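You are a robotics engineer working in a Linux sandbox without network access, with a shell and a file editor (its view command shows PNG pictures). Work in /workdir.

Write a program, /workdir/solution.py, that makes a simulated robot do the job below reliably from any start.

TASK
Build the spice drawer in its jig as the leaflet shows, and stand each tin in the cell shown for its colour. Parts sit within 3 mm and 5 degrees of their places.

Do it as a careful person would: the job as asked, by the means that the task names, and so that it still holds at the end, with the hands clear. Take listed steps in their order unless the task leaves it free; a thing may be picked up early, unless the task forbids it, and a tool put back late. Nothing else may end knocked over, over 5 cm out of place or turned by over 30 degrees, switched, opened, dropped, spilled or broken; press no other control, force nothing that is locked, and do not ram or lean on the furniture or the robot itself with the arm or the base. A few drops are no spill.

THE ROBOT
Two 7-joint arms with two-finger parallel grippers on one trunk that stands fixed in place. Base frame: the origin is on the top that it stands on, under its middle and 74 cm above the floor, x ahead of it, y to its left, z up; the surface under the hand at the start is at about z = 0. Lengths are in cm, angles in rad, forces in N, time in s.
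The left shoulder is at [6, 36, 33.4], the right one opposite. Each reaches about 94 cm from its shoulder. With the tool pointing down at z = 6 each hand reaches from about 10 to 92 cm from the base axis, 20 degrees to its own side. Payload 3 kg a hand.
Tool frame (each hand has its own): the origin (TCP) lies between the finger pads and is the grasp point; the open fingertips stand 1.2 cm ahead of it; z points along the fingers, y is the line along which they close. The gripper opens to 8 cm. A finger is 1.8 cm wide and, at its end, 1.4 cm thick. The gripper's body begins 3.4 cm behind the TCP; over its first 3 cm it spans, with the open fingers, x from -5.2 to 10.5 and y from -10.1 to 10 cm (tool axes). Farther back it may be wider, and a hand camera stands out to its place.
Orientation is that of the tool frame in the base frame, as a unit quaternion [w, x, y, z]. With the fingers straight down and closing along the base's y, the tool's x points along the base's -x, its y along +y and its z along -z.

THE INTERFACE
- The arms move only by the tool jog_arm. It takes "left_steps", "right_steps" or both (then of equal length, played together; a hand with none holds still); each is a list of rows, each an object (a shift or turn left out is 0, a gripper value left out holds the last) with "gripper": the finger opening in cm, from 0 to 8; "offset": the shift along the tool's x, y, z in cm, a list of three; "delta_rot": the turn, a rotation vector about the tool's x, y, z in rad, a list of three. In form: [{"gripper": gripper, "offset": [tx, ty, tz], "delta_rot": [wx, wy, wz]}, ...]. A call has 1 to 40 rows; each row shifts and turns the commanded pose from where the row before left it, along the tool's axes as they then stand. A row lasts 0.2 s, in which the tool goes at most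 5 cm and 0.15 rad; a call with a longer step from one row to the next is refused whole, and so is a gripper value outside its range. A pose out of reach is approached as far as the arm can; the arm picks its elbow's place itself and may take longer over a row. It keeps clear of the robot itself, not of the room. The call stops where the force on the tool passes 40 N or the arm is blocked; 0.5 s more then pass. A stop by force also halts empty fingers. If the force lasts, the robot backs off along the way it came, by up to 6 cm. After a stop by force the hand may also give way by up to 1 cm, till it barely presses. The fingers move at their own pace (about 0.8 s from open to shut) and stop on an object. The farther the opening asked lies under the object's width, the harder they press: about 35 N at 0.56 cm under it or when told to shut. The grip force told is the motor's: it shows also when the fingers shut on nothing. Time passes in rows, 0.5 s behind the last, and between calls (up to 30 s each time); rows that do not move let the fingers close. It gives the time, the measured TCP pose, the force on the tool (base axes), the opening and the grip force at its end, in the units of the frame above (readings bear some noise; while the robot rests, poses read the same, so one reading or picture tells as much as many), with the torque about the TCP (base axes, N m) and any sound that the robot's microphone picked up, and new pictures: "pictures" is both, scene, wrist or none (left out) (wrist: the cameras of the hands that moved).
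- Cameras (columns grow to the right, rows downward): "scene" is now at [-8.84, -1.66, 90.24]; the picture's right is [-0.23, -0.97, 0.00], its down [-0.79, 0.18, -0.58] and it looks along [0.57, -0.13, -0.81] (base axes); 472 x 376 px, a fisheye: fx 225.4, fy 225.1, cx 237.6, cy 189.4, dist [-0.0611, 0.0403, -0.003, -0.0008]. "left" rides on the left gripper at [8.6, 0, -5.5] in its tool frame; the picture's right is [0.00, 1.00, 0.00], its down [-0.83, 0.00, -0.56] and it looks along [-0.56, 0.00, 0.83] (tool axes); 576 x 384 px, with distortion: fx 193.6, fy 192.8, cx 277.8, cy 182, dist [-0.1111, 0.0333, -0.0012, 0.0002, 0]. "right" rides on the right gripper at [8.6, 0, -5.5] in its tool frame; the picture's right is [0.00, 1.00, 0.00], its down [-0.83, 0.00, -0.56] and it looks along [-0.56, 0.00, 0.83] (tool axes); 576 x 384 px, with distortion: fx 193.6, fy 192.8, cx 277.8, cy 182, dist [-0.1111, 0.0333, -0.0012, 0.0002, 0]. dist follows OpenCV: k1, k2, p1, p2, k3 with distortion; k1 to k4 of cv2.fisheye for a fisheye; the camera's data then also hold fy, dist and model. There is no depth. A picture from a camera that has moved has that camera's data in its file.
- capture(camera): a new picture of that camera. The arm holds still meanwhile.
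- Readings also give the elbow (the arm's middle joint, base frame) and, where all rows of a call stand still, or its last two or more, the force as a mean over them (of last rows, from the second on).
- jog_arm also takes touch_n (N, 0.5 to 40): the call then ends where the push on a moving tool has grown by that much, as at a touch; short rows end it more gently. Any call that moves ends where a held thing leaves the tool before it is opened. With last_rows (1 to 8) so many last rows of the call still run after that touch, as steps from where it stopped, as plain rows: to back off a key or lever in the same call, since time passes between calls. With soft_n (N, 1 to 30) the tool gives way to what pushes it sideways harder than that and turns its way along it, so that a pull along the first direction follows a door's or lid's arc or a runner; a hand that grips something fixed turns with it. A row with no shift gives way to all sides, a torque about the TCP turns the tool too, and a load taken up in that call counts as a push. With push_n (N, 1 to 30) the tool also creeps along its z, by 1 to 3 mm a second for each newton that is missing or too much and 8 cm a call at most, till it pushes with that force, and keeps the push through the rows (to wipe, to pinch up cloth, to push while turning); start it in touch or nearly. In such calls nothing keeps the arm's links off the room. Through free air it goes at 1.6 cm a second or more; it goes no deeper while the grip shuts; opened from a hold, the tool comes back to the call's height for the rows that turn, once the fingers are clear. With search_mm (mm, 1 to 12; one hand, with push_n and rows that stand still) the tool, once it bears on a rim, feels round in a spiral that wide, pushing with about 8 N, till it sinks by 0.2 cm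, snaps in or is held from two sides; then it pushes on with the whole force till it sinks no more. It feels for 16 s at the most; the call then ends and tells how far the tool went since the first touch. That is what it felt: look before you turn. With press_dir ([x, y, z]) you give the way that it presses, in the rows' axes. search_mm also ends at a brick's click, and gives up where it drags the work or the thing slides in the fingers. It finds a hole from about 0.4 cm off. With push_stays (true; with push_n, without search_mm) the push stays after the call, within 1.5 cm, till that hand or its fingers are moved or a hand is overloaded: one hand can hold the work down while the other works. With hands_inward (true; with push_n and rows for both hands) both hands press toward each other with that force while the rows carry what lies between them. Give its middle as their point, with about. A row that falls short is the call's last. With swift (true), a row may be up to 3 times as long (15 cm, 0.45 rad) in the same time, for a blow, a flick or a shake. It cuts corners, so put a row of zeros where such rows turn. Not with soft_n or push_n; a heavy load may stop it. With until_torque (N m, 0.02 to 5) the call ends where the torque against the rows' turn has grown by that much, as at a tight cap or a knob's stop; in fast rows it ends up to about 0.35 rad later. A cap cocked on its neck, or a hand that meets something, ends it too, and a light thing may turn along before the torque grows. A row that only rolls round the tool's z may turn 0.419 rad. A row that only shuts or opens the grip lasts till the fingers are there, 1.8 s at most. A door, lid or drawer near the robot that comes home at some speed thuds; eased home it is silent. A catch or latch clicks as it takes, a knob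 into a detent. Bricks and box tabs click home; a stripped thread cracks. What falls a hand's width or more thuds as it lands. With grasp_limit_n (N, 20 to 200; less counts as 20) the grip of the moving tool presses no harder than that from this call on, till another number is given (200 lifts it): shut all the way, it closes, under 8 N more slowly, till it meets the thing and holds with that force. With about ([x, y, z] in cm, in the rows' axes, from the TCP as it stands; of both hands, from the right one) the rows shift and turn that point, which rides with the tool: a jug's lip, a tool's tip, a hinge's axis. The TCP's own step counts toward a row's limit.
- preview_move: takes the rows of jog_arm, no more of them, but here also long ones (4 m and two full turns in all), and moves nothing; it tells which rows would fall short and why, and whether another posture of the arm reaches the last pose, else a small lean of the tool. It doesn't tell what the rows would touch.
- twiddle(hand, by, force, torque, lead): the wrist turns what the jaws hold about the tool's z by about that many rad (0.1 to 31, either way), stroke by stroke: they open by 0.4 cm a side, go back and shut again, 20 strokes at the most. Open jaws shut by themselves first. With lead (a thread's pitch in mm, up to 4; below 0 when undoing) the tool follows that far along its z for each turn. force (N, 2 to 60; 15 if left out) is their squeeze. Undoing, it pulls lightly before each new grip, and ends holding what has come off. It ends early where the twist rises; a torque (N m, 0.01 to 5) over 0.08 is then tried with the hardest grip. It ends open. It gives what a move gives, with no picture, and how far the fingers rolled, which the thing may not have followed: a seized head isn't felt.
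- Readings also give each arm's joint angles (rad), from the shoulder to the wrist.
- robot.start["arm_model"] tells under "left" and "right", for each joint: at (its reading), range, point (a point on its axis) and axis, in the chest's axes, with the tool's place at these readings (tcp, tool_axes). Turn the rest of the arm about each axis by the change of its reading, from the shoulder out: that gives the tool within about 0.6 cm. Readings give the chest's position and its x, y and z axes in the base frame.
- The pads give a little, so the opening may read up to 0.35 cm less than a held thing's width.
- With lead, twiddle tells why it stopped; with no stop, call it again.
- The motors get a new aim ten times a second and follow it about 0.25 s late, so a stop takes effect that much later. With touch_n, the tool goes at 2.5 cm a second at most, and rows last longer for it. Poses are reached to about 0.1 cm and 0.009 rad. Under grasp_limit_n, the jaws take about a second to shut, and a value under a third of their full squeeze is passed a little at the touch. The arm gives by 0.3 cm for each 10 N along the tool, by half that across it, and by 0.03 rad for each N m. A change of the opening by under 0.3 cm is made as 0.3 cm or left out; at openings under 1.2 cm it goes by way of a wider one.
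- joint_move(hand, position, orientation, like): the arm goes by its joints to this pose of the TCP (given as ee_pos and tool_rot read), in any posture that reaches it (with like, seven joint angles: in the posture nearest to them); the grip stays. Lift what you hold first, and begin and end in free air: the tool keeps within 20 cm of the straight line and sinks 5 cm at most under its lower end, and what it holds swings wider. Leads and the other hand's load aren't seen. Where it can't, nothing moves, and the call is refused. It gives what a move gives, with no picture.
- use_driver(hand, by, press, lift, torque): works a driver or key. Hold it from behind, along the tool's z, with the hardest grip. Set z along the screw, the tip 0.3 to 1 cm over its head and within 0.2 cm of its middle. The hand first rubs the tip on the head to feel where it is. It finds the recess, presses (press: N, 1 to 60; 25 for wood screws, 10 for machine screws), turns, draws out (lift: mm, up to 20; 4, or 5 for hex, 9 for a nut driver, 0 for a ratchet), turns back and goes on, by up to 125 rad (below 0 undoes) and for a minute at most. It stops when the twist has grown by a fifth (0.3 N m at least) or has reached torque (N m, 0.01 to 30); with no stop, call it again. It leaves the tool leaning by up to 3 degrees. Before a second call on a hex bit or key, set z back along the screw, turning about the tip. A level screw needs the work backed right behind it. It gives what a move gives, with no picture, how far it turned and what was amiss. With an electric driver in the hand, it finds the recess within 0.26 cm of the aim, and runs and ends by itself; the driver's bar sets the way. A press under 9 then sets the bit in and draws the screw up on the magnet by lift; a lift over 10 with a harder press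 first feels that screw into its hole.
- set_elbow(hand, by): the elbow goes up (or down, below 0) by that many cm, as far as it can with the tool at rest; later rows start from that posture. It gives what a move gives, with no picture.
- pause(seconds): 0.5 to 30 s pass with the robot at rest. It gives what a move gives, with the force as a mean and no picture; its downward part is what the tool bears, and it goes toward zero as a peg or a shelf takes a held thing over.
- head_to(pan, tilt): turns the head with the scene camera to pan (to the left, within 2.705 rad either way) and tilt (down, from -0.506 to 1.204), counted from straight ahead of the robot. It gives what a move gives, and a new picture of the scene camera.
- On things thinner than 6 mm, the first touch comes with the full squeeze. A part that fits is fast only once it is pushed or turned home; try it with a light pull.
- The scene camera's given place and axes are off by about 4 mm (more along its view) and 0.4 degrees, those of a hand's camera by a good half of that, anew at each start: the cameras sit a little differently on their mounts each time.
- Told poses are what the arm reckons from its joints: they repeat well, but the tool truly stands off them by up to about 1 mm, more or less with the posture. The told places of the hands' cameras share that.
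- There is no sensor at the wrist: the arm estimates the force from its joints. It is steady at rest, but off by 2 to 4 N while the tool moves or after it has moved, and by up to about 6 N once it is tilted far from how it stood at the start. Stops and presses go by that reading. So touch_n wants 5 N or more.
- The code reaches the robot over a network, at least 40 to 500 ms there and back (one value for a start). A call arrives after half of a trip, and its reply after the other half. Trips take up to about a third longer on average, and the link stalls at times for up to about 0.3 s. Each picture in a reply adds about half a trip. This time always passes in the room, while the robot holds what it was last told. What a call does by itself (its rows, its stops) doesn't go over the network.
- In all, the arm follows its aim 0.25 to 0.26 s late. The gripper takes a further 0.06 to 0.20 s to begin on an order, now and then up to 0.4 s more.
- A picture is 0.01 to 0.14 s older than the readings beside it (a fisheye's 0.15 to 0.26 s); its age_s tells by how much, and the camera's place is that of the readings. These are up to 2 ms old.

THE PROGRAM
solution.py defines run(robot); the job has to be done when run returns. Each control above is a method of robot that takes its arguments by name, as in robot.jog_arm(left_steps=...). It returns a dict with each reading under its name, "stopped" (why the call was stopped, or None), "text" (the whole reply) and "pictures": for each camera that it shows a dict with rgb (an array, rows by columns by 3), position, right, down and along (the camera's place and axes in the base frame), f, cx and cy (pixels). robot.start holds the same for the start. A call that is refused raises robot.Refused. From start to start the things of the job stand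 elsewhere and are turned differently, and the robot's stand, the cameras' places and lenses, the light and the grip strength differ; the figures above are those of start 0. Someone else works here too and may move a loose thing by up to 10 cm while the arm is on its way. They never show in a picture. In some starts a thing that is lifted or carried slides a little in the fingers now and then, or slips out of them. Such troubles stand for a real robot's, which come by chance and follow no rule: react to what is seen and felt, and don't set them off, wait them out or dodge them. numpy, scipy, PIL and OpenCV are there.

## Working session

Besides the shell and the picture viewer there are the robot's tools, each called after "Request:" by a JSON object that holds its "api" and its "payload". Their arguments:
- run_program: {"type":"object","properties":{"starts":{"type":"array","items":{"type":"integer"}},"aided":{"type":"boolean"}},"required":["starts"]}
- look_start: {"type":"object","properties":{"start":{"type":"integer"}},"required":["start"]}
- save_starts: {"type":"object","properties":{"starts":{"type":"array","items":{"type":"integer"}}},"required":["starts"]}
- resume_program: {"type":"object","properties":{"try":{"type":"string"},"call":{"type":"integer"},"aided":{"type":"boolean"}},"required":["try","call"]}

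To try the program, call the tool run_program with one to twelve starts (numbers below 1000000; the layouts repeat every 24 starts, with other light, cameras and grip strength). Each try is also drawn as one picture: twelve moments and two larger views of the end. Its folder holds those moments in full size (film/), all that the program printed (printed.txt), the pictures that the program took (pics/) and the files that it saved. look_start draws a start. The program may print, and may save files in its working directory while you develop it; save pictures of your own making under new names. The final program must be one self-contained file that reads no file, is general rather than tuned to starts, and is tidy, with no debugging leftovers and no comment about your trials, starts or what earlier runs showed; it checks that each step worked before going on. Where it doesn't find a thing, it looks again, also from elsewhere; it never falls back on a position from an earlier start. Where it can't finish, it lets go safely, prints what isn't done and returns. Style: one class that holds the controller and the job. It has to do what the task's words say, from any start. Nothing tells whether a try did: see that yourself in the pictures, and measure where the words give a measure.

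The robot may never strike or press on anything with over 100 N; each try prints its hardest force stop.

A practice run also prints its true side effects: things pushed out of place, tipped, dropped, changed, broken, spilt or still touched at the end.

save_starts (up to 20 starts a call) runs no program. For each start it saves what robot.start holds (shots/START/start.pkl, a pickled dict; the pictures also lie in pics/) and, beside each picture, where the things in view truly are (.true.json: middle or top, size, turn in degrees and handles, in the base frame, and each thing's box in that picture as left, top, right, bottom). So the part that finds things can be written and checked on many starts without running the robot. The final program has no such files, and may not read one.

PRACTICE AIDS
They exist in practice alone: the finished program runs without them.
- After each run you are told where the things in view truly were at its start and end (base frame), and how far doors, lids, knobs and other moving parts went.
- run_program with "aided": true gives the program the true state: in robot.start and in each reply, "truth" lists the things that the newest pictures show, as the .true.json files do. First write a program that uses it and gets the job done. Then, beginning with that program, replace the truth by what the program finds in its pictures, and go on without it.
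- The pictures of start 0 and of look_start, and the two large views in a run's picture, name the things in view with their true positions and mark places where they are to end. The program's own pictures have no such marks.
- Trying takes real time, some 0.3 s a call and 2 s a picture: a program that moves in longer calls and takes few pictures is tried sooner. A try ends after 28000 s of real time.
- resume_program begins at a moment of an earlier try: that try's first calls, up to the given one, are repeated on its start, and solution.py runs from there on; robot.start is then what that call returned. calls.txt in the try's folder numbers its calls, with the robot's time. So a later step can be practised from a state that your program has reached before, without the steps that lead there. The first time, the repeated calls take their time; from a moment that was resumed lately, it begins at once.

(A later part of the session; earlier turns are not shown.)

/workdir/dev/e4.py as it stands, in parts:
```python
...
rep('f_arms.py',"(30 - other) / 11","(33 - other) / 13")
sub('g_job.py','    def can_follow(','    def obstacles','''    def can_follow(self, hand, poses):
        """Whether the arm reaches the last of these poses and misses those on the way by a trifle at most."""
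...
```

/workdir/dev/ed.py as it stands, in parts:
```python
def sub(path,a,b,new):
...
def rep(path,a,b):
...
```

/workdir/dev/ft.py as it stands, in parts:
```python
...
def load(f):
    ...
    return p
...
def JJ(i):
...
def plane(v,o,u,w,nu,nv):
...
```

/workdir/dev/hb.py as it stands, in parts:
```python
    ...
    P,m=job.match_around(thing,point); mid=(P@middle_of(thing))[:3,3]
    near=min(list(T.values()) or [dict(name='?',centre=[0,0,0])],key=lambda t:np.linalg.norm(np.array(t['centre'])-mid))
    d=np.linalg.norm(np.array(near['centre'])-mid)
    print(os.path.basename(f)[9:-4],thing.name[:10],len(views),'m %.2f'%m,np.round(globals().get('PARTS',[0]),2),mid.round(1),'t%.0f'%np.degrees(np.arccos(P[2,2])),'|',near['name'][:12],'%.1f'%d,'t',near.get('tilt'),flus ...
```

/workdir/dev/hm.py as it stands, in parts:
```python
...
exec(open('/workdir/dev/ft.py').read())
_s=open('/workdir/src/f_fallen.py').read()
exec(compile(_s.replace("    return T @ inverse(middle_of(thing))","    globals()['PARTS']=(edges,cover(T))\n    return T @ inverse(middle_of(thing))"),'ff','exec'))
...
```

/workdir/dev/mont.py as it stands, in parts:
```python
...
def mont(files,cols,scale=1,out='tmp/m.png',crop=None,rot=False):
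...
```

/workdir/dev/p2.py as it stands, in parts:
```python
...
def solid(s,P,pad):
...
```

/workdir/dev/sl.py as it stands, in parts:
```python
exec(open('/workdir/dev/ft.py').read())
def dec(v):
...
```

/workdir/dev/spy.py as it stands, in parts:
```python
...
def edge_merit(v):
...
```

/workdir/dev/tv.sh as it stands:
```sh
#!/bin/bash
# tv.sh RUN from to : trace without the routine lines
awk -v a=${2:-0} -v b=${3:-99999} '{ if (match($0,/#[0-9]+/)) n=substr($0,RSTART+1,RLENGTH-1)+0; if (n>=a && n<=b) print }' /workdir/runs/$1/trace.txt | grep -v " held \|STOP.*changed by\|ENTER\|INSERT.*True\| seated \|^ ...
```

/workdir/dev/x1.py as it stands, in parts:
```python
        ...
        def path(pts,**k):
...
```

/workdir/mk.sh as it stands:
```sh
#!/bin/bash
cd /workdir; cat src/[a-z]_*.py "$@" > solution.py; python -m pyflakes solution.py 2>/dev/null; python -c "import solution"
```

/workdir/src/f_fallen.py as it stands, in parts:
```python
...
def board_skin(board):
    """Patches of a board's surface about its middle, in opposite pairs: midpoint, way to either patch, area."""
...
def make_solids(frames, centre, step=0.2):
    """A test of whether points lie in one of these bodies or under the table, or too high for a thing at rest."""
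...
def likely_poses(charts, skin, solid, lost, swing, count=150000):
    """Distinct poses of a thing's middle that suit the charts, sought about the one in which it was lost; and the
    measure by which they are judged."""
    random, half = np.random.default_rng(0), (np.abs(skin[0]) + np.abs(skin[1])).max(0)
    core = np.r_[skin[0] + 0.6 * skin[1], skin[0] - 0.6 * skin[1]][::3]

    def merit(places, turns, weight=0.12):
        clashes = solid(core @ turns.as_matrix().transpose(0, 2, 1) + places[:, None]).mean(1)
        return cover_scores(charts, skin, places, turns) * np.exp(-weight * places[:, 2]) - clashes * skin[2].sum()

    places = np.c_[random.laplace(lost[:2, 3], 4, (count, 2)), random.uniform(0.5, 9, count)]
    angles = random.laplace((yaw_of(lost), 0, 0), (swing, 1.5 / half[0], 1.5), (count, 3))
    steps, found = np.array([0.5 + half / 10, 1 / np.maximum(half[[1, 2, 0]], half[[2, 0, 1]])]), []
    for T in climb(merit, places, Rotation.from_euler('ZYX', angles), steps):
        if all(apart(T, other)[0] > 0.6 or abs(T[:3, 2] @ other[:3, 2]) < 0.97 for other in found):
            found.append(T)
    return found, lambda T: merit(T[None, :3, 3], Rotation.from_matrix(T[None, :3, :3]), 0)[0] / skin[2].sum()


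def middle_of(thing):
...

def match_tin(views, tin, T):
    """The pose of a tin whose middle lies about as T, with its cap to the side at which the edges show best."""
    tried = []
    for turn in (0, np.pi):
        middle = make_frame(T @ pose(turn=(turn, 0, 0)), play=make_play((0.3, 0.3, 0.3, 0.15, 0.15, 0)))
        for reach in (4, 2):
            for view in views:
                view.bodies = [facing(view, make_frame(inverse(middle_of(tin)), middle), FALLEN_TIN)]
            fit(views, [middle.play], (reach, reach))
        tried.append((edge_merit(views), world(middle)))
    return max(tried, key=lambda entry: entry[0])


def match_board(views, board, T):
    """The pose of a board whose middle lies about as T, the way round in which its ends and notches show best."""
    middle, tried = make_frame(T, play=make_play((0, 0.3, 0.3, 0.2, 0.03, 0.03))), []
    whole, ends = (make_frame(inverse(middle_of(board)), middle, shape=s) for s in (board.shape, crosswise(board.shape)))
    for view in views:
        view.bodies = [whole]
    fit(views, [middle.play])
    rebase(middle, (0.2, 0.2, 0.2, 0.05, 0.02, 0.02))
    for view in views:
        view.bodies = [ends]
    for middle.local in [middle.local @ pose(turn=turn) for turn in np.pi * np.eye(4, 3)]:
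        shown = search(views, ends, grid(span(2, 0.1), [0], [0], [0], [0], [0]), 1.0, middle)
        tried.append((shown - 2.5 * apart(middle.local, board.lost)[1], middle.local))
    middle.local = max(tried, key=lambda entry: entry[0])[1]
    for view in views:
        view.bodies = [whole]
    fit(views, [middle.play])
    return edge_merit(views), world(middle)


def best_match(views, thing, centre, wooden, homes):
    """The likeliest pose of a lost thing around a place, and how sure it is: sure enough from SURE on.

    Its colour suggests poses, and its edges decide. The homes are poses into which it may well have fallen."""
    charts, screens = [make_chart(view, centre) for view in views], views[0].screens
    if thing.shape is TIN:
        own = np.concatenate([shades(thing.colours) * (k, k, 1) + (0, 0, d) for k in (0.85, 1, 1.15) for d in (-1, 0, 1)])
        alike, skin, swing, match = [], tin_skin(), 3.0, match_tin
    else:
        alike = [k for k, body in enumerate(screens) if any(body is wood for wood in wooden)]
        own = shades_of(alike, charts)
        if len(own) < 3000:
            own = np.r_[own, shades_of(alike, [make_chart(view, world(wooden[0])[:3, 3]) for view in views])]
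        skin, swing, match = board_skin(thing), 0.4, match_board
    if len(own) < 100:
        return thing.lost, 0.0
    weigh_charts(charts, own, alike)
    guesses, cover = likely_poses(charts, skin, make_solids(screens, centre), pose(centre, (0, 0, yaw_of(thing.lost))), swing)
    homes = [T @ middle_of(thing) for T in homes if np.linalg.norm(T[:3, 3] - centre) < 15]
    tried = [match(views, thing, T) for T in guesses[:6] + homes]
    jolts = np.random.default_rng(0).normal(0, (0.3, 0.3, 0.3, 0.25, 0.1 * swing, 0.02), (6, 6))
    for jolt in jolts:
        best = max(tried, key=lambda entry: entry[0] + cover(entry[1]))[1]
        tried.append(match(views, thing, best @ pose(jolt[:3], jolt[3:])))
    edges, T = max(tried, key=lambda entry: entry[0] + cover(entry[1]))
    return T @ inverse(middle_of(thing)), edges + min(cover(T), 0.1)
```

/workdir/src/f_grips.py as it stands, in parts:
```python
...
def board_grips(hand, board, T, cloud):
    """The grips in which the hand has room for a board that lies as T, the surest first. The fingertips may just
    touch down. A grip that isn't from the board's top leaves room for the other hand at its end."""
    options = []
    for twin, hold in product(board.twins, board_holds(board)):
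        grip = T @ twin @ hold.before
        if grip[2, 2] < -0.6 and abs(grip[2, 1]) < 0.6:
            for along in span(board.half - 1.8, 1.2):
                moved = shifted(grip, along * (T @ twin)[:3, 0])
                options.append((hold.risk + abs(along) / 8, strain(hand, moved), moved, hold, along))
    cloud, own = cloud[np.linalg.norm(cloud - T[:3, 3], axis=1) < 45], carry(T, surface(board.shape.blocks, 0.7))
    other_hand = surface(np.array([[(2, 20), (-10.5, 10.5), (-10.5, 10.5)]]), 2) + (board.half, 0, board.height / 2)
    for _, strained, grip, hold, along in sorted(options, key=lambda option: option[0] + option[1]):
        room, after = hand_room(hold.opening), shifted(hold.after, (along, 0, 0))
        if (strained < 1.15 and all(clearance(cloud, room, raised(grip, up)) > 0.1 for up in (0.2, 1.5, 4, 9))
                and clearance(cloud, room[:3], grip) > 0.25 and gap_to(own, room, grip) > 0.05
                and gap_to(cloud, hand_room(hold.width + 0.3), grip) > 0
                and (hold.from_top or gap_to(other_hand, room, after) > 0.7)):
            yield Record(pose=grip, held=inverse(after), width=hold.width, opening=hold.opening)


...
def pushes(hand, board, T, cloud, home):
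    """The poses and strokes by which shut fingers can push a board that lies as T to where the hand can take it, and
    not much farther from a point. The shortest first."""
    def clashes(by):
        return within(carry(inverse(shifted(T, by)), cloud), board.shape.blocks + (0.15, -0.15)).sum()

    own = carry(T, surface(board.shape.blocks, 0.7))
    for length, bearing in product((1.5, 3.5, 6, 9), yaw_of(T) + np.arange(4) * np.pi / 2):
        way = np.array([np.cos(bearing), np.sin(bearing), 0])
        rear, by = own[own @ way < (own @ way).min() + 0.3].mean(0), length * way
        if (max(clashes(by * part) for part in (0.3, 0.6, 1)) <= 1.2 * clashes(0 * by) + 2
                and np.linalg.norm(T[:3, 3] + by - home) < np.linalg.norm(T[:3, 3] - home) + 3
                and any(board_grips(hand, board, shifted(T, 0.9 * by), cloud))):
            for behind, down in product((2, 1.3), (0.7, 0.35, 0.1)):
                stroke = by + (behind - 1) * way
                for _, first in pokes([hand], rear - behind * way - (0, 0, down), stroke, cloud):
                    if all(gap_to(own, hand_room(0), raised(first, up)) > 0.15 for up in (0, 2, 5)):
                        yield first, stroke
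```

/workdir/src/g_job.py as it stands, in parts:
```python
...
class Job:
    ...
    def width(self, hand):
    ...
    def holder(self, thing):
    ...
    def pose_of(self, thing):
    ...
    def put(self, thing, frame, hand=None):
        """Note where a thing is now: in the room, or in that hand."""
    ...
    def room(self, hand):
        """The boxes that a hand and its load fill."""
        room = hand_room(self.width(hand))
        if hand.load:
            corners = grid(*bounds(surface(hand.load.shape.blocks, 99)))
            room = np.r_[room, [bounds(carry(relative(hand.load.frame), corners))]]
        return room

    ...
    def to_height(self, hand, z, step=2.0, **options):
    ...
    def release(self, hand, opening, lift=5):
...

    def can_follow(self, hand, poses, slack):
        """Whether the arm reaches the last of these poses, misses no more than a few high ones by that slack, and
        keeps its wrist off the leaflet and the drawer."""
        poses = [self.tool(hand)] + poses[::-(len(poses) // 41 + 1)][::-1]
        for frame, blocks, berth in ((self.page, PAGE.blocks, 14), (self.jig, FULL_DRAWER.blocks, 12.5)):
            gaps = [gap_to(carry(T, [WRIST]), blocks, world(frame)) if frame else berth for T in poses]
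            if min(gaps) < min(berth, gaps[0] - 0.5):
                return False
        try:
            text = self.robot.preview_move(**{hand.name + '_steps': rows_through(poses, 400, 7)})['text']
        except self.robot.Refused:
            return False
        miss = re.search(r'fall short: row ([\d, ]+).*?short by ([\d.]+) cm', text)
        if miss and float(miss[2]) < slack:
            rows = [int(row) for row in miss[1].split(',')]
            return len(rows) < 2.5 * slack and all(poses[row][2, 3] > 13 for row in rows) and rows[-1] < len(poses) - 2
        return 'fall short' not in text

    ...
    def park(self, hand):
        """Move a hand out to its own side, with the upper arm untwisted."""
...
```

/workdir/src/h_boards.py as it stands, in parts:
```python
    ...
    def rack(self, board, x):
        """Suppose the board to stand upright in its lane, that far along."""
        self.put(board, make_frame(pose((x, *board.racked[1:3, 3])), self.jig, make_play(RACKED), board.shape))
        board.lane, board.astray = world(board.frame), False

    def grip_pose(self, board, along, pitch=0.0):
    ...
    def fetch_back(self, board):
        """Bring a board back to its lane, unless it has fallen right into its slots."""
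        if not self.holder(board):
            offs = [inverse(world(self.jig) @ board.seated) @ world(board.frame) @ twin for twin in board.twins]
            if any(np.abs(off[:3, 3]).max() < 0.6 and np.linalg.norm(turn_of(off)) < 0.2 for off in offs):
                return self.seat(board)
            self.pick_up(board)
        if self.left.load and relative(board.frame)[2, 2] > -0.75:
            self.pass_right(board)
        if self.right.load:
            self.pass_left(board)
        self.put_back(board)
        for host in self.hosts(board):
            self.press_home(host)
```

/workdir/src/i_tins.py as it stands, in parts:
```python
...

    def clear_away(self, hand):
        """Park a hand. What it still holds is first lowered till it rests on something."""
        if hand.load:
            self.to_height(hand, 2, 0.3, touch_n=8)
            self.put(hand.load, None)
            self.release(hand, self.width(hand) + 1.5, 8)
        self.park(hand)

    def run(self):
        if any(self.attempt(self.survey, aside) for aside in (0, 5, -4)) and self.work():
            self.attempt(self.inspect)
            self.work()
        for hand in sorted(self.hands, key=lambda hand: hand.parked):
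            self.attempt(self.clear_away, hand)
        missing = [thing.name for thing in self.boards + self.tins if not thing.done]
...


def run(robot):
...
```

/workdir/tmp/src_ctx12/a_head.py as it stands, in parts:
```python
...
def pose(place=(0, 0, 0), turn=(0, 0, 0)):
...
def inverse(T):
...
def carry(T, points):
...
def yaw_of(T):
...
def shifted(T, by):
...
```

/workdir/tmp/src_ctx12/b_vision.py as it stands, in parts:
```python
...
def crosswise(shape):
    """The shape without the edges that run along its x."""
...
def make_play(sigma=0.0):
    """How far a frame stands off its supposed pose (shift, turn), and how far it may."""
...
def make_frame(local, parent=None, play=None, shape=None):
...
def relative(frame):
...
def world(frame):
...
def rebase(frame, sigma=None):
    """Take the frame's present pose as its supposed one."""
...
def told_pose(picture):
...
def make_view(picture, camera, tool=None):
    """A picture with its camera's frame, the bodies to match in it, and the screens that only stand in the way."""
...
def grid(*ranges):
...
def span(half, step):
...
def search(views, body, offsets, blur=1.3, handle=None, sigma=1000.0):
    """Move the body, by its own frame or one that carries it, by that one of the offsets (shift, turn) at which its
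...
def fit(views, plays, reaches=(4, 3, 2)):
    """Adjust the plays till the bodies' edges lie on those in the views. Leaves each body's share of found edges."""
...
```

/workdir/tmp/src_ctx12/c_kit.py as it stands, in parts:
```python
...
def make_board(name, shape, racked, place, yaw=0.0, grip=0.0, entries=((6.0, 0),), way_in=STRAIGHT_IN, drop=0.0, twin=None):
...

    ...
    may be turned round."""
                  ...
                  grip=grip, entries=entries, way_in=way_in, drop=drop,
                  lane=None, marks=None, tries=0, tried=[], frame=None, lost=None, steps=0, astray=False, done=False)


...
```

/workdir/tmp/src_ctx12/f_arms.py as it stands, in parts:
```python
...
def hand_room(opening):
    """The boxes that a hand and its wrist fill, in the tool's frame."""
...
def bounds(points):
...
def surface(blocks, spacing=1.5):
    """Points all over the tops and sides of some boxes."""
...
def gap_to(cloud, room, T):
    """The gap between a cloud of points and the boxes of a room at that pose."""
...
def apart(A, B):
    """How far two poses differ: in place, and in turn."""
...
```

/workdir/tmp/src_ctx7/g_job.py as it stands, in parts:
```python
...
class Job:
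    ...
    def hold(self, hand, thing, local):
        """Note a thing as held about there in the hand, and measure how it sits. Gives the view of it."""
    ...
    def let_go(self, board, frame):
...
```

```bash
cd /workdir; sed -n '/^def visible_edges/,$p' src/b_vision.py
```

```text
def visible_edges(view, gap=2.5, pitch=5):
    """For each body the edge points in sight that no like edge runs close to: points, directions, line numbers."""
    found = []
    for body in view.bodies:
        T = world(body)
        points, axes = carry(T, body.shape.points), body.shape.axes @ T[:3, :3].T
        rays = points - eye_of(view)
        broadside = np.abs((rays * axes).sum(1)) < 0.96 * np.linalg.norm(rays, axis=1)
        index = np.flatnonzero(sees(view, points) & broadside)
        found.append((index, *edge_normals(view, points[index], axes[index])))
    pixels, normals = (np.concatenate([f[i] for f in found]) for i in (1, 2))
    i, j = cKDTree(pixels).query_pairs(gap + 2.5, output_type='ndarray').T
    apart = np.abs(((pixels[j] - pixels[i]) * normals[i]).sum(1))
    close = (apart > 0.7) & (apart < gap) & (np.abs((normals[i] * normals[j]).sum(1)) > 0.9)
    alone = ~np.isin(np.arange(len(pixels)), np.r_[i[close], j[close]])
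    edges = []
    for body, (index, pixels, _) in zip(view.bodies, found):
        keep, alone = alone[:len(index)], alone[len(index):]
        cells = np.c_[body.shape.lines[index], pixels // pitch][keep]
        index = index[keep][np.unique(cells, axis=0, return_index=True)[1]]
        edges.append((body.shape.points[index], body.shape.axes[index], body.shape.lines[index]))
    return edges


def snap(view, pixels, normals, reach):
    """The offset along each normal to the likeliest colour step, and how far to trust it (0 to 1)."""
    steps = np.arange(-reach - 3, reach + 3.01, 0.5)
    normals = normals[:, None, None]
    across = pixels[:, None, None] + normals * steps[:, None, None]
    strip = sample(view.rgb, across + normals[..., ::-1] * [1, -1] * np.array([[-1.5], [0], [1.5]])).mean(2)
    slope = 2 * np.linalg.norm(gaussian_filter1d(strip, 1.6, axis=1, order=1, mode='nearest'), axis=-1)
    clear = slope / (0.025 * strip.mean((1, 2)) + 1.5)[:, None]
    peak = (slope >= np.roll(slope, 1, 1)) & (slope >= np.roll(slope, -1, 1)) & (np.abs(steps) <= reach)
    best = (peak * np.sqrt(clear) * np.exp(-(steps / reach) ** 2)).argmax(1).clip(1, len(steps) - 2)
    row = np.arange(len(pixels))
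    before, top, after = (slope[row, best + k] for k in (-1, 0, 1))
    offset = steps[best] + 0.25 * ((after - before) / np.maximum(2 * top - before - after, 1e-6)).clip(-1, 1)
    return offset, peak[row, best] * ((clear[row, best] - 0.6) / 2).clip(0, 1)


def slopes_of(view, blur):
    """The picture's colour gradients, in units of what just shows as an edge."""
    image = cv2.GaussianBlur(view.rgb, (0, 0), blur)
    unit = (0.025 * cv2.GaussianBlur(image.mean(-1), (0, 0), 3) + 1.5)[..., None] * 8 / max(blur, 1)
    return [cv2.Sobel(image, cv2.CV_32F, a, 1 - a) / unit for a in (1, 0)]


def support(view, points, axes, slopes):
    """For each edge point whether the picture shows an edge there that runs its way (1) or across it (-1)."""
    pixels, normals = edge_normals(view, points, axes)
    du, dv = (sample(s, pixels) for s in slopes)
    across = np.linalg.norm(du * normals[..., :1] + dv * normals[..., 1:], axis=-1)
    along = np.linalg.norm(du * normals[..., 1:] - dv * normals[..., :1], axis=-1)
    return in_picture(view, pixels) * (across - along) / (np.hypot(across, along) + 1)


def grid(*ranges):
    return np.stack(np.meshgrid(*ranges, indexing='ij'), -1).reshape(-1, len(ranges)).astype(float)


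def span(half, step):
    return np.arange(-round(half / step), round(half / step) + 1) * step


def search(views, body, offsets, blur=1.3, handle=None, sigma=1000.0):
    """Move the body, by its own frame or one that carries it, by that one of the offsets (shift, turn) at which its
    edges show best. Offsets beyond sigma need clear evidence."""
    handle = handle or body
    T, turns = world(handle), Rotation.from_rotvec(offsets[:, 3:]).as_matrix().transpose(0, 2, 1)
    inner, total = inverse(T) @ world(body), -0.4 * np.log1p(((offsets / sigma) ** 2).sum(1))
    for view in views:
        points, axes, lines = next(e for b, e in zip(view.bodies, visible_edges(view, 1, 7)) if b is body)
        points, axes, slopes = carry(inner, points), axes @ inner[:3, :3].T, slopes_of(view, blur)
        for part in np.array_split(np.arange(len(offsets)), 1 + len(offsets) * len(points) // 300000):
            total[part] += support(view, carry(T, points @ turns[part] + offsets[part, None, :3]),
                                   axes @ turns[part] @ T[:3, :3].T, slopes) @ np.bincount(lines)[lines] ** -0.5
    best = offsets[total.argmax()]
    rebase(handle)
    handle.local = handle.local @ pose(best[:3], best[3:])
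    return total.max()


def fit(views, plays, reaches=(4, 3, 2)):
    """Adjust the plays till the bodies' edges lie on those in the views. Leaves each body's share of found edges."""
    plays = list({id(play): play for play in plays}.values())
    slots = {id(play): slice(6 * k, 6 * k + 6) for k, play in enumerate(plays)}
    prior = np.concatenate([np.maximum(play.sigma, 1e-6) for play in plays]) ** -2.0
    for reach in reaches:
        matches = []
        for view in views:
            for body, (points, axes, lines) in zip(view.bodies, visible_edges(view)):
                body.hits = []
                if len(points):
                    T = world(body)
                    pixels, normals = edge_normals(view, carry(T, points), axes @ T[:3, :3].T)
                    offset, trust = snap(view, pixels, normals, reach)
                    crowd = 1 + np.bincount(lines)[lines] / 6
                    matches.append((view, body, points, pixels + normals * offset[:, None], normals, trust, crowd))
        for last in (False, False, True):
            H, g = np.diag(prior), -prior * np.concatenate([play.off for play in plays])
            for view, body, points, goals, normals, trust, crowd in matches:
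                points = carry(world(body), points)
                pixels = project(view, points)
                miss = ((goals - pixels) * normals).sum(1)
                rate = ((project(view, points + 0.001 * np.eye(3)[:, None]) - pixels) * normals).sum(-1).T / 0.001
                J = np.zeros((len(points), len(prior)))
                for sign, frames in ((1, chain(body)), (-1, chain(view.camera))):
                    for frame in (f for f in frames if id(f.play) in slots):
                        T = world(frame)
                        J[:, slots[id(frame.play)]] += sign * np.c_[
                            rate @ T[:3, :3] @ pose(turn=-frame.play.off[3:])[:3, :3],
                            np.cross(points - T[:3, 3], rate) @ T[:3, :3]]
                weight = 2 * trust / crowd / (1 + (miss / (0.35 * reach)) ** 2)
                H += J.T @ (J * weight[:, None])
                g += J.T @ (weight * miss)
                if last:
                    body.hits.extend((np.abs(miss) < 1.2) & (trust > 0.15))
            step = np.linalg.solve(H, g)
            for play in plays:
                play.off += step[slots[id(play)]]
    spread = np.sqrt(np.diag(np.linalg.inv(H)))
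    for play in plays:
        play.error = spread[slots[id(play)]]


def found_share(*bodies):
    hits = [hit for body in bodies for hit in body.hits]
    return sum(hits) / max(len(hits), 15)


def edge_merit(views):
    """How well the edges of the views' bodies show, from 0 to 1."""
    shown = []
    for view in views:
        for body, (points, axes, _) in zip(view.bodies, visible_edges(view, 1, 3)):
            if len(points):
                T = world(body)
                offset, trust = snap(view, *edge_normals(view, carry(T, points), axes @ T[:3, :3].T), 3)
                shown.extend(np.sqrt(trust) * np.exp(-offset ** 2))
    return sum(shown) / (len(shown) + 8 * len(views))
```

```bash
cd /workdir/dev; python - <<'E'
from ed import *
rep('g_job.py','''            corners = grid(*bounds(surface(hand.load.shape.blocks, 99)))
            room = np.r_[room, [bounds(carry(relative(hand.load.frame), corners))]]
''','''            (start, end), ys, zs = bounds(surface(hand.load.shape.blocks, 99))
            cuts = np.linspace(start, end, int((end - start) / 6) + 2)
            room = np.r_[room, [bounds(carry(relative(hand.load.frame), grid(xs, ys, zs))) for xs in zip(cuts, cuts[1:])]]
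''')
rep('f_fallen.py','''def match_tin(''','''def toppled_poses(views, board, home, solid):
    """For a board that has fallen in line with that pose, the poses of its middle in which its edges show best."""
    core = carry(middle_of(board), board_skin(board)[0] * 0.85)
    offsets, found = grid([0], span(5, 0.15), np.arange(-2.5, 1.6, 0.15), [0], [0], [0]), []
    for roll in span(1.5, 0.25):
        handle = make_frame(home)
        body = make_frame(middle_of(board) @ pose(turn=(roll, 0, 0)) @ inverse(middle_of(board)), handle, shape=board.shape)
        free = solid(carry(world(body), core) + offsets[:, None, :3] @ home[:3, :3].T).mean(1) < 0.02
        for view in views:
            view.bodies = [body]
        if free.any():
            found.append((search(views, body, offsets[free], 1.0, handle), world(body) @ middle_of(board)))
    return [T for _, T in sorted(found, key=lambda entry: -entry[0])[:4]]


def match_tin(''')
rep('f_fallen.py','''    guesses, cover = likely_poses(charts, skin, make_solids(screens, centre), pose(centre, (0, 0, yaw_of(thing.lost))), swing)
    homes = [T @ middle_of(thing) for T in homes if np.linalg.norm(T[:3, 3] - centre) < 15]
    tried = [match(views, thing, T) for T in guesses[:6] + homes]
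''','''    solid = make_solids(screens, centre)
    guesses, cover = likely_poses(charts, skin, solid, pose(centre, (0, 0, yaw_of(thing.lost))), swing)
    for home in (T for T in homes if np.linalg.norm(T[:3, 3] - centre) < 15):
        guesses += [home @ middle_of(thing), *toppled_poses(views, thing, home, solid)]
    tried = [match(views, thing, T) for T in guesses]
''')
rep('f_fallen.py','''    return found, lambda T:''','''    return found[:6], lambda T:''')
s=open('hb.py').read()
s=s.replace("    near=min(list(T.values()) or","    L=[t for tr in pickle.load(open(f,'rb'))[4] for t in tr if thing.name.split()[-1] in t['name'] or thing.name[:5] in t['name']]\n    near=min(L or").replace("near.get('tilt'),","near.get('tilt'),'%.0fs'%(time.process_time()-t0),").replace("near['name'][:12],","")
open('hb.py','w').write(s)
E
cd ..; ./mk.sh; export OMP_NUM_THREADS=1 OPENBLAS_NUM_THREADS=1; python dev/harvest.py 046_start88 2>&1 | tail -1;  python dev/hb.py '042_start8*' 2 0 > tmp/a.txt & python dev/hb.py '042_start8*' 2 1 > tmp/b.txt; wait; sort -t_ -k1,1n -k2,2n tmp/a.txt tmp/b.txt
```

```text
87_83 left side 4 m 0.81 [0.71 0.1 ] [39.6 12.4  3.4] t3 | 0.2 t 0 21s
87_115 right side 4 m 0.71 [0.66 0.05] [37.  19.9  2.4] t91 | 0.0 t 90 17s
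87_128 right side 4 m 0.71 [0.66 0.05] [37.  19.9  2.3] t89 | 0.1 t 90 16s
87_141 right side 4 m 0.70 [0.65 0.05] [37.  19.9  2.3] t89 | 0.1 t 90 17s
87_154 right side 4 m 0.69 [0.64 0.05] [37.  19.9  2.3] t89 | 0.1 t 90 17s
88_82 left side 4 m 0.79 [0.69 0.15] [39.6 12.3  4.5] t4 | 0.1 t 4 21s
88_153 right side 4 m 0.69 [0.67 0.02] [37.2 22.2  3.3] t1 | 0.1 t 180 15s
88_189 right side 4 m 0.60 [ 0.69 -0.09] [37.2 23.7  3.3] t46 | 0.1 t 133 15s
88_210 right side 4 m 0.63 [ 0.7  -0.07] [37.2 23.7  3.3] t46 | 0.1 t 133 16s
88_223 right side 4 m 0.60 [ 0.68 -0.08] [36.9 23.2  3.7] t61 | 0.6 t 133 16s
88_236 right side 4 m 0.61 [ 0.63 -0.02] [37.2 23.7  3.4] t46 | 0.2 t 133 17s
88_255 right side 4 m 0.67 [ 0.69 -0.02] [37.2 23.7  3.3] t46 | 0.1 t 133 16s
89_89 left side 4 m 0.79 [0.78 0.01] [33.4 18.7  3.2] t2 | 0.2 t 0 21s
89_172 right side 4 m 0.84 [0.81 0.03] [35.3 22.2  3.2] t1 | 0.2 t 180 16s
89_251 back 4 m 0.81 [0.71 0.23] [43.  17.9  5.7] t142 | 0.1 t 39 19s
89_371 front long 4 m 0.78 [0.68 0.39] [37.1 33.4  2.4] t0 | 0.3 t 0 17s
89_481 short divi 4 m 0.82 [0.72 0.55] [41.2 40.   3.6] t1 | 0.3 t 0 15s
89_576 short divi 4 m 0.79 [0.69 0.41] [35.1 37.   2.4] t2 | 0.2 t 0 14s
```

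```bash
cd /workdir; python dev/lg.py 046_start88 114 141 | grep -v "preview\|capture" | sed -n '1,7p;13,22p' | cut -c1-140; ./mk.sh dev/spy.py dev/res.py
```

```text
114 lx1{'gripper': 3.6021704064783138} t 661.9 [52.14, 15.43, 27.99] F [2.0, 3.3, 1.8] M [-0.11, 0.21, 0.12] w 3.61 
115 lx9 t 664.7 [53.84, 26.77, 9.47] F [4.0, 0.9, 3.5] M [0.14, 0.48, -0.16] w 3.61 
116 lx6 touch_n=10 t 666.8 [53.92, 25.79, 6.83] F [3.9, 3.7, 3.7] M [-0.08, 0.49, -0.16] w 3.61 
117 lx5 touch_n=10 t 668.8 [53.89, 25.02, 4.72] F [1.6, 3.2, 2.7] M [-0.07, 0.27, 0.06] w 3.61 
118 lx1{'gripper': 0.0} t 674.8 [53.94, 25.1, 4.8] F [3.4, 5.8, 2.6] M [-0.06, 0.36, -0.15] w 3.33 
119 lx1{'gripper': 3.61} t 676.5 [53.93, 25.01, 4.8] F [2.7, 3.3, 1.8] M [-0.05, 0.4, -0.23] w 3.64 
120 lx6 t 678.7 [53.85, 26.72, 9.51] F [2.2, 0.9, -0.1] M [-0.03, 0.39, -0.35] w 3.61 
135 lx1{'gripper': 3.2129071711430246} t 712.6 [52.1, 13.61, 27.95] F [2.9, 3.2, -1.2] M [-0.02, 0.52, 0.12] w 3.19 
136 lx9 t 715.4 [55.06, 27.64, 9.24] F [1.2, 0.3, 2.0] M [0.23, 0.24, -0.05] w 3.19 
137 lx6 touch_n=10 t 717.6 [55.05, 26.17, 6.91] F [2.5, 4.6, 1.5] M [-0.23, 0.38, 0.16] w 3.19 
138 lx5 touch_n=10 t 719.5 [55.16, 25.1, 4.93] F [2.9, 4.0, 4.1] M [-0.08, 0.26, 0.05] w 3.19 
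139 lx1{'gripper': 0.0} t 721.1 [55.25, 24.91, 5.11] F [2.6, -2.3, 5.3] M [-0.28, 0.41, -0.02] w 1.43 
140 lx11 t 724.2 [55.17, 26.86, 8.44] F [3.5, -1.2, -0.4] M [-0.3, 0.36, 0.07] w 1.18 
141 lx14 t 728.0 [55.15, 27.03, 14.02] F [2.8, 1.6, -2.7] M [-0.14, 0.44, -0.2] w 1.18 
```

Request:
{"api": "resume_program", "payload": {"try": "042_start88", "call": 188, "aided": true}}

```text
start 88: the program ran to its end; ended at 933 s after 210 calls; force stops 0; side effects: none; picture: runs/048_start88/film.png
truly, at the start (base frame, cm): drawer side middle [37.1, 18.5, 3.2], turned 0.0 degrees; drawer side middle [37.1, 22.2, 3.2], turned 0.0 degrees; drawer back middle [37.5, 25.9, 3.2], turned 0.0 degrees; long divider middle [37.5, 29.6, 2.4], turned 0.0 degrees; long divider middle [37.5, 33.3, 2.4], turned 0.0 degrees; short divider middle [29.0, 37.0, 2.4], turned 0.0 degrees; short divider middle [29.0, 40.7, 2.4], turned 0.0 degrees; short divider middle [45.9, 37.0, 2.4], turned 0.0 degrees; short divider middle [45.9, 40.7, 2.4], turned 0.0 degrees; paprika tin middle [37.6, -48.7, 3.5], turned -133.0 degrees; sage tin middle [22.7, -41.1, 3.5], turned 32.0 degrees; turmeric tin middle [17.0, -18.1, 3.5], turned -160.0 degrees; pepper tin middle [25.7, -26.8, 3.5], turned 94.0 degrees; mace tin middle [36.7, -31.8, 3.5], turned -95.0 degrees; juniper tin middle [44.7, -38.7, 3.5], turned 124.0 degrees; salt tin middle [20.3, -1.8, 3.5], turned -4.0 degrees
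truly, at the end (base frame, cm): drawer side middle [39.5, 12.3, 3.4], turned 0.0 degrees; drawer side middle [33.1, 22.4, 5.1], turned 118.0 degrees; drawer back middle [38.0, 25.8, 3.2], turned 0.0 degrees; long divider middle [37.5, 29.6, 2.4], turned 0.0 degrees; long divider middle [37.5, 33.3, 2.4], turned 0.0 degrees; short divider middle [29.0, 37.2, 2.4], turned 0.0 degrees; short divider middle [29.0, 40.7, 2.4], turned 0.0 degrees; short divider middle [45.9, 37.0, 2.4], turned 0.0 degrees; short divider middle [45.9, 40.7, 2.4], turned 0.0 degrees; paprika tin middle [37.6, -48.7, 3.5], turned -133.0 degrees; sage tin middle [22.7, -41.1, 3.5], turned 32.0 degrees; turmeric tin middle [17.0, -18.1, 3.5], turned -160.0 degrees; pepper tin middle [25.7, -26.8, 3.5], turned 94.0 degrees; mace tin middle [36.7, -31.8, 3.5], turned -95.0 degrees; juniper tin middle [44.7, -38.7, 3.5], turned 124.0 degrees; salt tin middle [20.3, -1.8, 3.5], turned -4.0 degrees
END|1|0|cpu 158||#21 right side has been pushed aside|#55 right side is not between the fi|#86 right hand does not get hold of |#100 right hand does not get hold of |#114 right hand does not get hold of |#129 right hand does not get hold of |#143 right hand does not get hold of |#157 right hand does not get hold of |#171 right hand does not get hold of |#180 right side has slipped out of th|GIVEUP
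```

```bash
cd /workdir; dev/tv.sh 048_start88 0 130 150 | grep -v "SOUND\|preview" | cut -c1-170 | head -40; python dev/lg.py 048_start88 70 101 | grep -v "preview" | cut -c1-150
```

```text
restored /workdir/tmp/res/042_start88_189.pkl
#13 MATCH right side [37.33 22.14] merit 0.61 [37.22 23.74 3.31] yaw -0 tilt 46 T drawer [37.2, 23.6, 3.3] y0.0 t133 [1.1, 5.6]
#16 PLAN right side [37.23 21.88 1.5] left [22.46 -0.58 3.97 -0.99 -0.35 0.] open 0.0 strain 0.72 1
#21 TROUBLE the right side has been pushed aside merit 0.68
#34 MATCH right side [37.23 21.88] merit 0.74 [46.44 23.71 3.33] yaw -1 tilt 46 T drawer [46.5, 23.6, 3.3] y0.0 t133 [1.1, 5.6]
#47 MATCH right side [46.44 23.71] merit 0.69 [46.53 23.7 3.32] yaw -0 tilt 46 T drawer [46.5, 23.6, 3.3] y0.0 t133 [1.1, 5.6]
#50 PLAN right side [46.52 21.82 1.52] left [49. -0.23 4.76 0.22 -0. -0.36] open 3.6 strain 0.04 2
#55 TROUBLE the right side is not between the fingers merit 0.66
#68 MATCH right side [46.52 21.82] merit 0.72 [47.33 23.69 3.31] yaw 0 tilt 134 T drawer [46.5, 23.6, 3.3] y0.0 t133 [1.1, 5.6]
#71 PLAN right side [47.35 25.56 5.11] left [50.93 -0.22 4.83 -2.93 0.21 0.51] open 3.2 strain 0.78 3
 #74 took left w 1.48 tool in thing [-8.47 -0. 0.32 31.36 0. 312.59]
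#86 TROUBLE the right hand does not get hold of the right side merit 0.51
#100 TROUBLE the right hand does not get hold of the right side merit 0.51
#114 TROUBLE the right hand does not get hold of the right side merit 0.51
#129 TROUBLE the right hand does not get hold of the right side merit 0.51
70 lx1{'gripper': 3.2129071711430246} t 561.0 [51.89, 13.61, 28.02] F [3.5, -0.2, 0.2] M [0.25, 0.41, -0.08] w 3.19 
71 lx28 t 567.7 [55.71, 27.44, 9.18] F [2.1, 3.5, 1.8] M [-0.15, 0.34, -0.12] w 3.19 
72 lx6 touch_n=10 t 569.9 [55.74, 26.23, 6.84] F [2.5, 3.7, 2.5] M [-0.12, 0.36, 0.09] w 3.19 
73 lx5 touch_n=10 t 571.9 [55.77, 25.16, 4.85] F [2.6, 2.2, 2.6] M [0.11, 0.37, -0.02] w 3.19 
74 lx1{'gripper': 0.0} t 573.5 [55.82, 24.99, 5.04] F [4.5, 0.0, 5.4] M [-0.33, 0.62, -0.05] w 1.48 
75 lx10 t 576.5 [55.78, 26.97, 8.37] F [2.2, 0.1, 0.5] M [-0.36, 0.34, -0.05] w 1.09 
77 lx25 t 582.9 [34.39, 21.58, 29.23] F [2.6, 2.4, 1.3] M [-0.17, 0.45, -0.09] w 1.12 
78 rx1{'gripper': 6.0} t 584.4 [29.77, -61.94, 35.06] F [1.6, 1.5, 0.6] M [-0.28, 0.01, 0.2] w 5.99 
80 rx26 t 591.2 [42.24, -1.58, 26.96] F [0.8, 1.3, -0.6] M [-0.16, 0.04, -0.12] w 5.99 
81 rx24 t 597.0 [42.3, -1.62, 27.09] F [0.1, 2.4, -0.7] M [0.04, 0.2, -0.24] w 5.99 
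82 rx7 touch_n=10 t 599.3 [41.27, 1.22, 26.97] F [2.1, 1.3, -0.7] M [0.07, 0.03, 0.1] w 5.99 
83 rx8 touch_n=10 t 602.0 [40.02, 5.0, 27.03] F [2.7, 1.9, 0.9] M [-0.18, 0.03, 0.08] w 5.99 
84 rx1{'gripper': 0.0} t 603.7 [40.03, 4.98, 27.02] F [2.8, 1.9, 1.0] M [-0.21, 0.03, 0.08] w 0.0 
85 rx1{'gripper': 5.99} t 605.5 [40.03, 4.98, 27.01] F [2.8, 2.0, 1.0] M [-0.22, 0.04, 0.09] w 5.96 
86 rx7 t 608.0 [42.26, -1.6, 27.1] F [0.4, 2.9, -0.8] M [-0.34, 0.21, -0.18] w 5.96 
87 rx24 t 613.8 [42.29, -1.61, 27.09] F [2.0, 1.1, 1.2] M [-0.21, 0.17, 0.08] w 5.96 
89 rx26 t 620.5 [30.0, -62.04, 34.97] F [1.6, 1.9, -0.1] M [-0.67, 0.18, 0.22] w 5.96 
91 lx2 t 622.3 [34.4, 21.57, 29.24] F [3.1, 1.3, 1.0] M [0.07, 0.47, -0.08] w 1.12 
92 rx1{'gripper': 6.0} t 623.5 [30.03, -62.02, 34.96] F [1.5, 1.4, 0.0] M [-0.62, 0.17, 0.26] w 5.96 
94 rx26 t 630.1 [42.15, -1.6, 26.89] F [2.6, 3.4, -0.5] M [-0.06, 0.13, 0.33] w 5.96 
95 rx24 t 635.9 [42.28, -1.65, 27.02] F [1.6, 3.3, 0.7] M [-0.14, 0.15, 0.01] w 5.96 
96 rx7 touch_n=10 t 638.2 [41.24, 1.21, 26.99] F [1.7, 1.8, 0.3] M [0.02, 0.23, -0.06] w 5.96 
97 rx8 touch_n=10 t 640.9 [40.0, 5.03, 27.02] F [3.5, 1.9, 0.1] M [-0.12, 0.05, 0.0] w 5.96 
98 rx1{'gripper': 0.0} t 642.6 [40.02, 5.0, 27.02] F [3.5, 2.0, 0.2] M [-0.12, 0.03, 0.0] w 0.0 
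99 rx1{'gripper': 5.96} t 644.2 [40.01, 5.0, 27.01] F [3.5, 1.9, 0.2] M [-0.11, 0.03, 0.02] w 5.94 
100 rx9 t 647.0 [42.3, -1.7, 26.97] F [1.8, 3.6, 0.0] M [-0.03, 0.04, 0.14] w 5.94 
101 rx24 t 652.8 [42.33, -1.65, 26.99] F [1.4, 3.1, -2.3] M [0.11, 0.18, 0.01] w 5.94 
```

View /workdir/runs/048_start88/film.png

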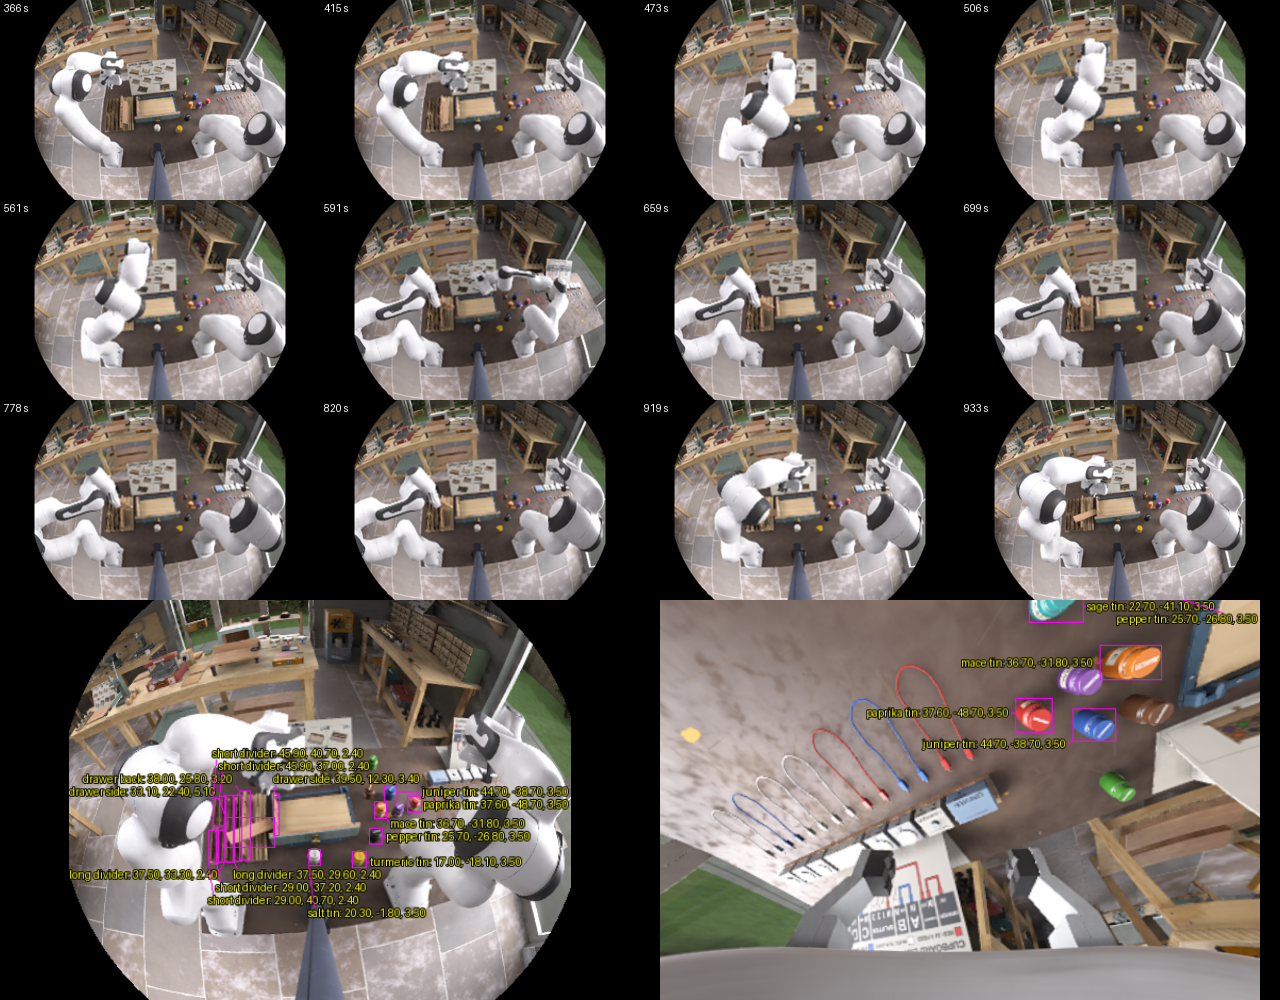

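```bash
cd /workdir/dev; python - <<'E'
from ed import *
sub('f_fallen.py','def match_board(','def best_match','''def match_board(views, board, T):
    """The pose of a board whose middle lies about as T, the way round in which its ends and notches show best."""
    middle = make_frame(T, play=make_play((0, 0.3, 0.3, 0.2, 0.03, 0.03)))
    whole, ends = (make_frame(inverse(middle_of(board)), middle, shape=s) for s in (board.shape, crosswise(board.shape)))
    for reach in (2, 1.2):
        for view in views:
            view.bodies = [whole]
        fit(views, [middle.play])
        rebase(middle, (0.2, 0.2, 0.2, 0.05, 0.02, 0.02))
        for view in views:
            view.bodies = [ends]
        tried = []
        for middle.local in [middle.local @ pose(turn=turn) for turn in np.pi * np.eye(4, 3)]:
            shown = search(views, ends, grid(span(reach, 0.1), [0], [0], [0], [0], [0]), 1.0, middle)
            tried.append((shown - 2.5 * apart(middle.local, board.lost)[1], middle.local))
        middle.local = max(tried, key=lambda entry: entry[0])[1]
    for view in views:
        view.bodies = [whole]
    fit(views, [middle.play])
    return edge_merit(views), world(middle)


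''')
rep('f_grips.py','''                and gap_to(cloud, hand_room(hold.width + 0.3), grip) > 0
''','''                and all(gap_to(cloud, hand_room(hold.width + 0.3), shifted(grip, by * T[:3, 0])) for by in (-0.7, 0.7))
''')
rep('f_grips.py','product((1.5, 3.5, 6, 9), yaw_of','product((1.5, 3.5, 6.5, 10.5), yaw_of')
rep('c_kit.py','lane=None, marks=None, tries=0, tried=[],','lane=None, marks=None, tries=0, balks=0, tried=[],')
rep('h_boards.py','''        board.lane, board.astray = world(board.frame), False
''','''        board.lane, board.astray, board.balks = world(board.frame), False, 0
''')
rep('h_boards.py','''        """Bring a board back to its lane, unless it has fallen right into its slots."""
        if not self.holder(board):
''','''        """Bring a board back to its lane, unless it has fallen right into its slots. If that keeps failing, put it
        down to take it anew."""
        board.balks = board.balks + 1 if self.holder(board) else 0
        if board.balks > 3:
            return self.let_go(self.holder(board))
        if not self.holder(board):
''')
rep('g_job.py','''    def can_follow(''','''    def let_go(self, hand):
        """Lower what a hand holds till it rests on something, and leave it there."""
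        self.to_height(hand, 2, 0.3, touch_n=8)
        hand.load.lost = self.pose_of(hand.load)
        self.put(hand.load, None)
        self.release(hand, self.width(hand) + 1.5, 8)

    def can_follow(''')
sub('i_tins.py','    def clear_away','    def run(','''    def clear_away(self, hand):
        if hand.load:
            self.let_go(hand)
        self.park(hand)

''')
E
cd ..; ./mk.sh dev/spy.py dev/res.py
```

```text
(no output)
```

Request:
{"api": "resume_program", "payload": {"try": "042_start88", "call": 188, "aided": true}}

```text
start 88: the program ran to its end; ended at 620 s after 97 calls; force stops 0; side effects: none; picture: runs/049_start88/film.png
truly, at the start (base frame, cm): drawer side middle [37.1, 18.5, 3.2], turned 0.0 degrees; drawer side middle [37.1, 22.2, 3.2], turned 0.0 degrees; drawer back middle [37.5, 25.9, 3.2], turned 0.0 degrees; long divider middle [37.5, 29.6, 2.4], turned 0.0 degrees; long divider middle [37.5, 33.3, 2.4], turned 0.0 degrees; short divider middle [29.0, 37.0, 2.4], turned 0.0 degrees; short divider middle [29.0, 40.7, 2.4], turned 0.0 degrees; short divider middle [45.9, 37.0, 2.4], turned 0.0 degrees; short divider middle [45.9, 40.7, 2.4], turned 0.0 degrees; paprika tin middle [37.6, -48.7, 3.5], turned -133.0 degrees; sage tin middle [22.7, -41.1, 3.5], turned 32.0 degrees; turmeric tin middle [17.0, -18.1, 3.5], turned -160.0 degrees; pepper tin middle [25.7, -26.8, 3.5], turned 94.0 degrees; mace tin middle [36.7, -31.8, 3.5], turned -95.0 degrees; juniper tin middle [44.7, -38.7, 3.5], turned 124.0 degrees; salt tin middle [20.3, -1.8, 3.5], turned -4.0 degrees
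truly, at the end (base frame, cm): drawer side middle [39.5, 12.3, 3.4], turned 0.0 degrees; drawer side middle [39.6, -18.3, 3.4], turned 0.0 degrees; drawer back middle [38.0, 26.2, 3.3], turned 0.0 degrees; long divider middle [37.5, 29.6, 2.4], turned 0.0 degrees; long divider middle [37.5, 33.3, 2.4], turned 0.0 degrees; short divider middle [29.0, 37.0, 2.4], turned 0.0 degrees; short divider middle [29.0, 40.7, 2.4], turned 0.0 degrees; short divider middle [45.9, 37.0, 2.4], turned 0.0 degrees; short divider middle [45.9, 40.7, 2.4], turned 0.0 degrees; paprika tin middle [37.6, -48.7, 3.5], turned -133.0 degrees; sage tin middle [22.7, -41.1, 3.5], turned 32.0 degrees; turmeric tin middle [17.0, -18.1, 3.5], turned -160.0 degrees; pepper tin middle [25.7, -26.8, 3.5], turned 94.0 degrees; mace tin middle [36.7, -31.8, 3.5], turned -95.0 degrees; juniper tin middle [44.7, -38.7, 3.5], turned 124.0 degrees; cloves tin middle [46.5, -29.2, 3.5], turned 150.0 degrees
END|2|0|cpu 123||#21 right side has been pushed aside
```

```bash
cd /workdir; cat > dev/ends.py <<'E'
"""ends.py RUNPREFIX: the drawer's cells as the last hand picture of each try shows them"""
import sys,glob,json,re; A=sys.argv; sys.argv=['x']
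exec(open('/workdir/dev/ft.py').read())
ims=[]
for d in sorted(glob.glob(f'/workdir/runs/{A[1]}_start*'),key=lambda d:int(d.split('start')[1])):
    s=int(d.split('start')[1]); jx,jy=JJ(s)
    fs=sorted((f for f in glob.glob(d+'/pics/*.png') if 'scene' not in f),key=lambda f:int(os.path.basename(f).split('_')[0]))
    v=make_view(p:=load(fs[-1]),make_frame(told_pose(p)))
    im=plane(v,(jx+21,jy+19,6.5),(0,-0.1,0),(-0.1,0,0),380,240)
    cv2.putText(im,str(s),(3,16),0,.6,(0,255,255),2); ims.append(im[...,::-1])
mont(ims,4,0.85)
E
cat dev/mont.py; python dev/ends.py 043
```

```text
import sys,cv2,numpy as np
def mont(files,cols,scale=1,out='tmp/m.png',crop=None,rot=False):
    ims=[]
    for f in files:
        im=cv2.imread(f) if isinstance(f,str) else f
        if crop: im=im[crop[1]:crop[3],crop[0]:crop[2]]
        if rot: im=im[::-1,::-1]
        im=cv2.resize(im,None,fx=scale,fy=scale,interpolation=cv2.INTER_CUBIC if scale>1 else cv2.INTER_AREA)
        ims.append(im)
    h=max(i.shape[0] for i in ims);w=max(i.shape[1] for i in ims)
    rows=(len(ims)+cols-1)//cols
    M=np.zeros((rows*h,cols*w,3),np.uint8)
    for k,i in enumerate(ims):
        M[(k//cols)*h:(k//cols)*h+i.shape[0],(k%cols)*w:(k%cols)*w+i.shape[1]]=i
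    cv2.imwrite('/workdir/'+out,M)
```

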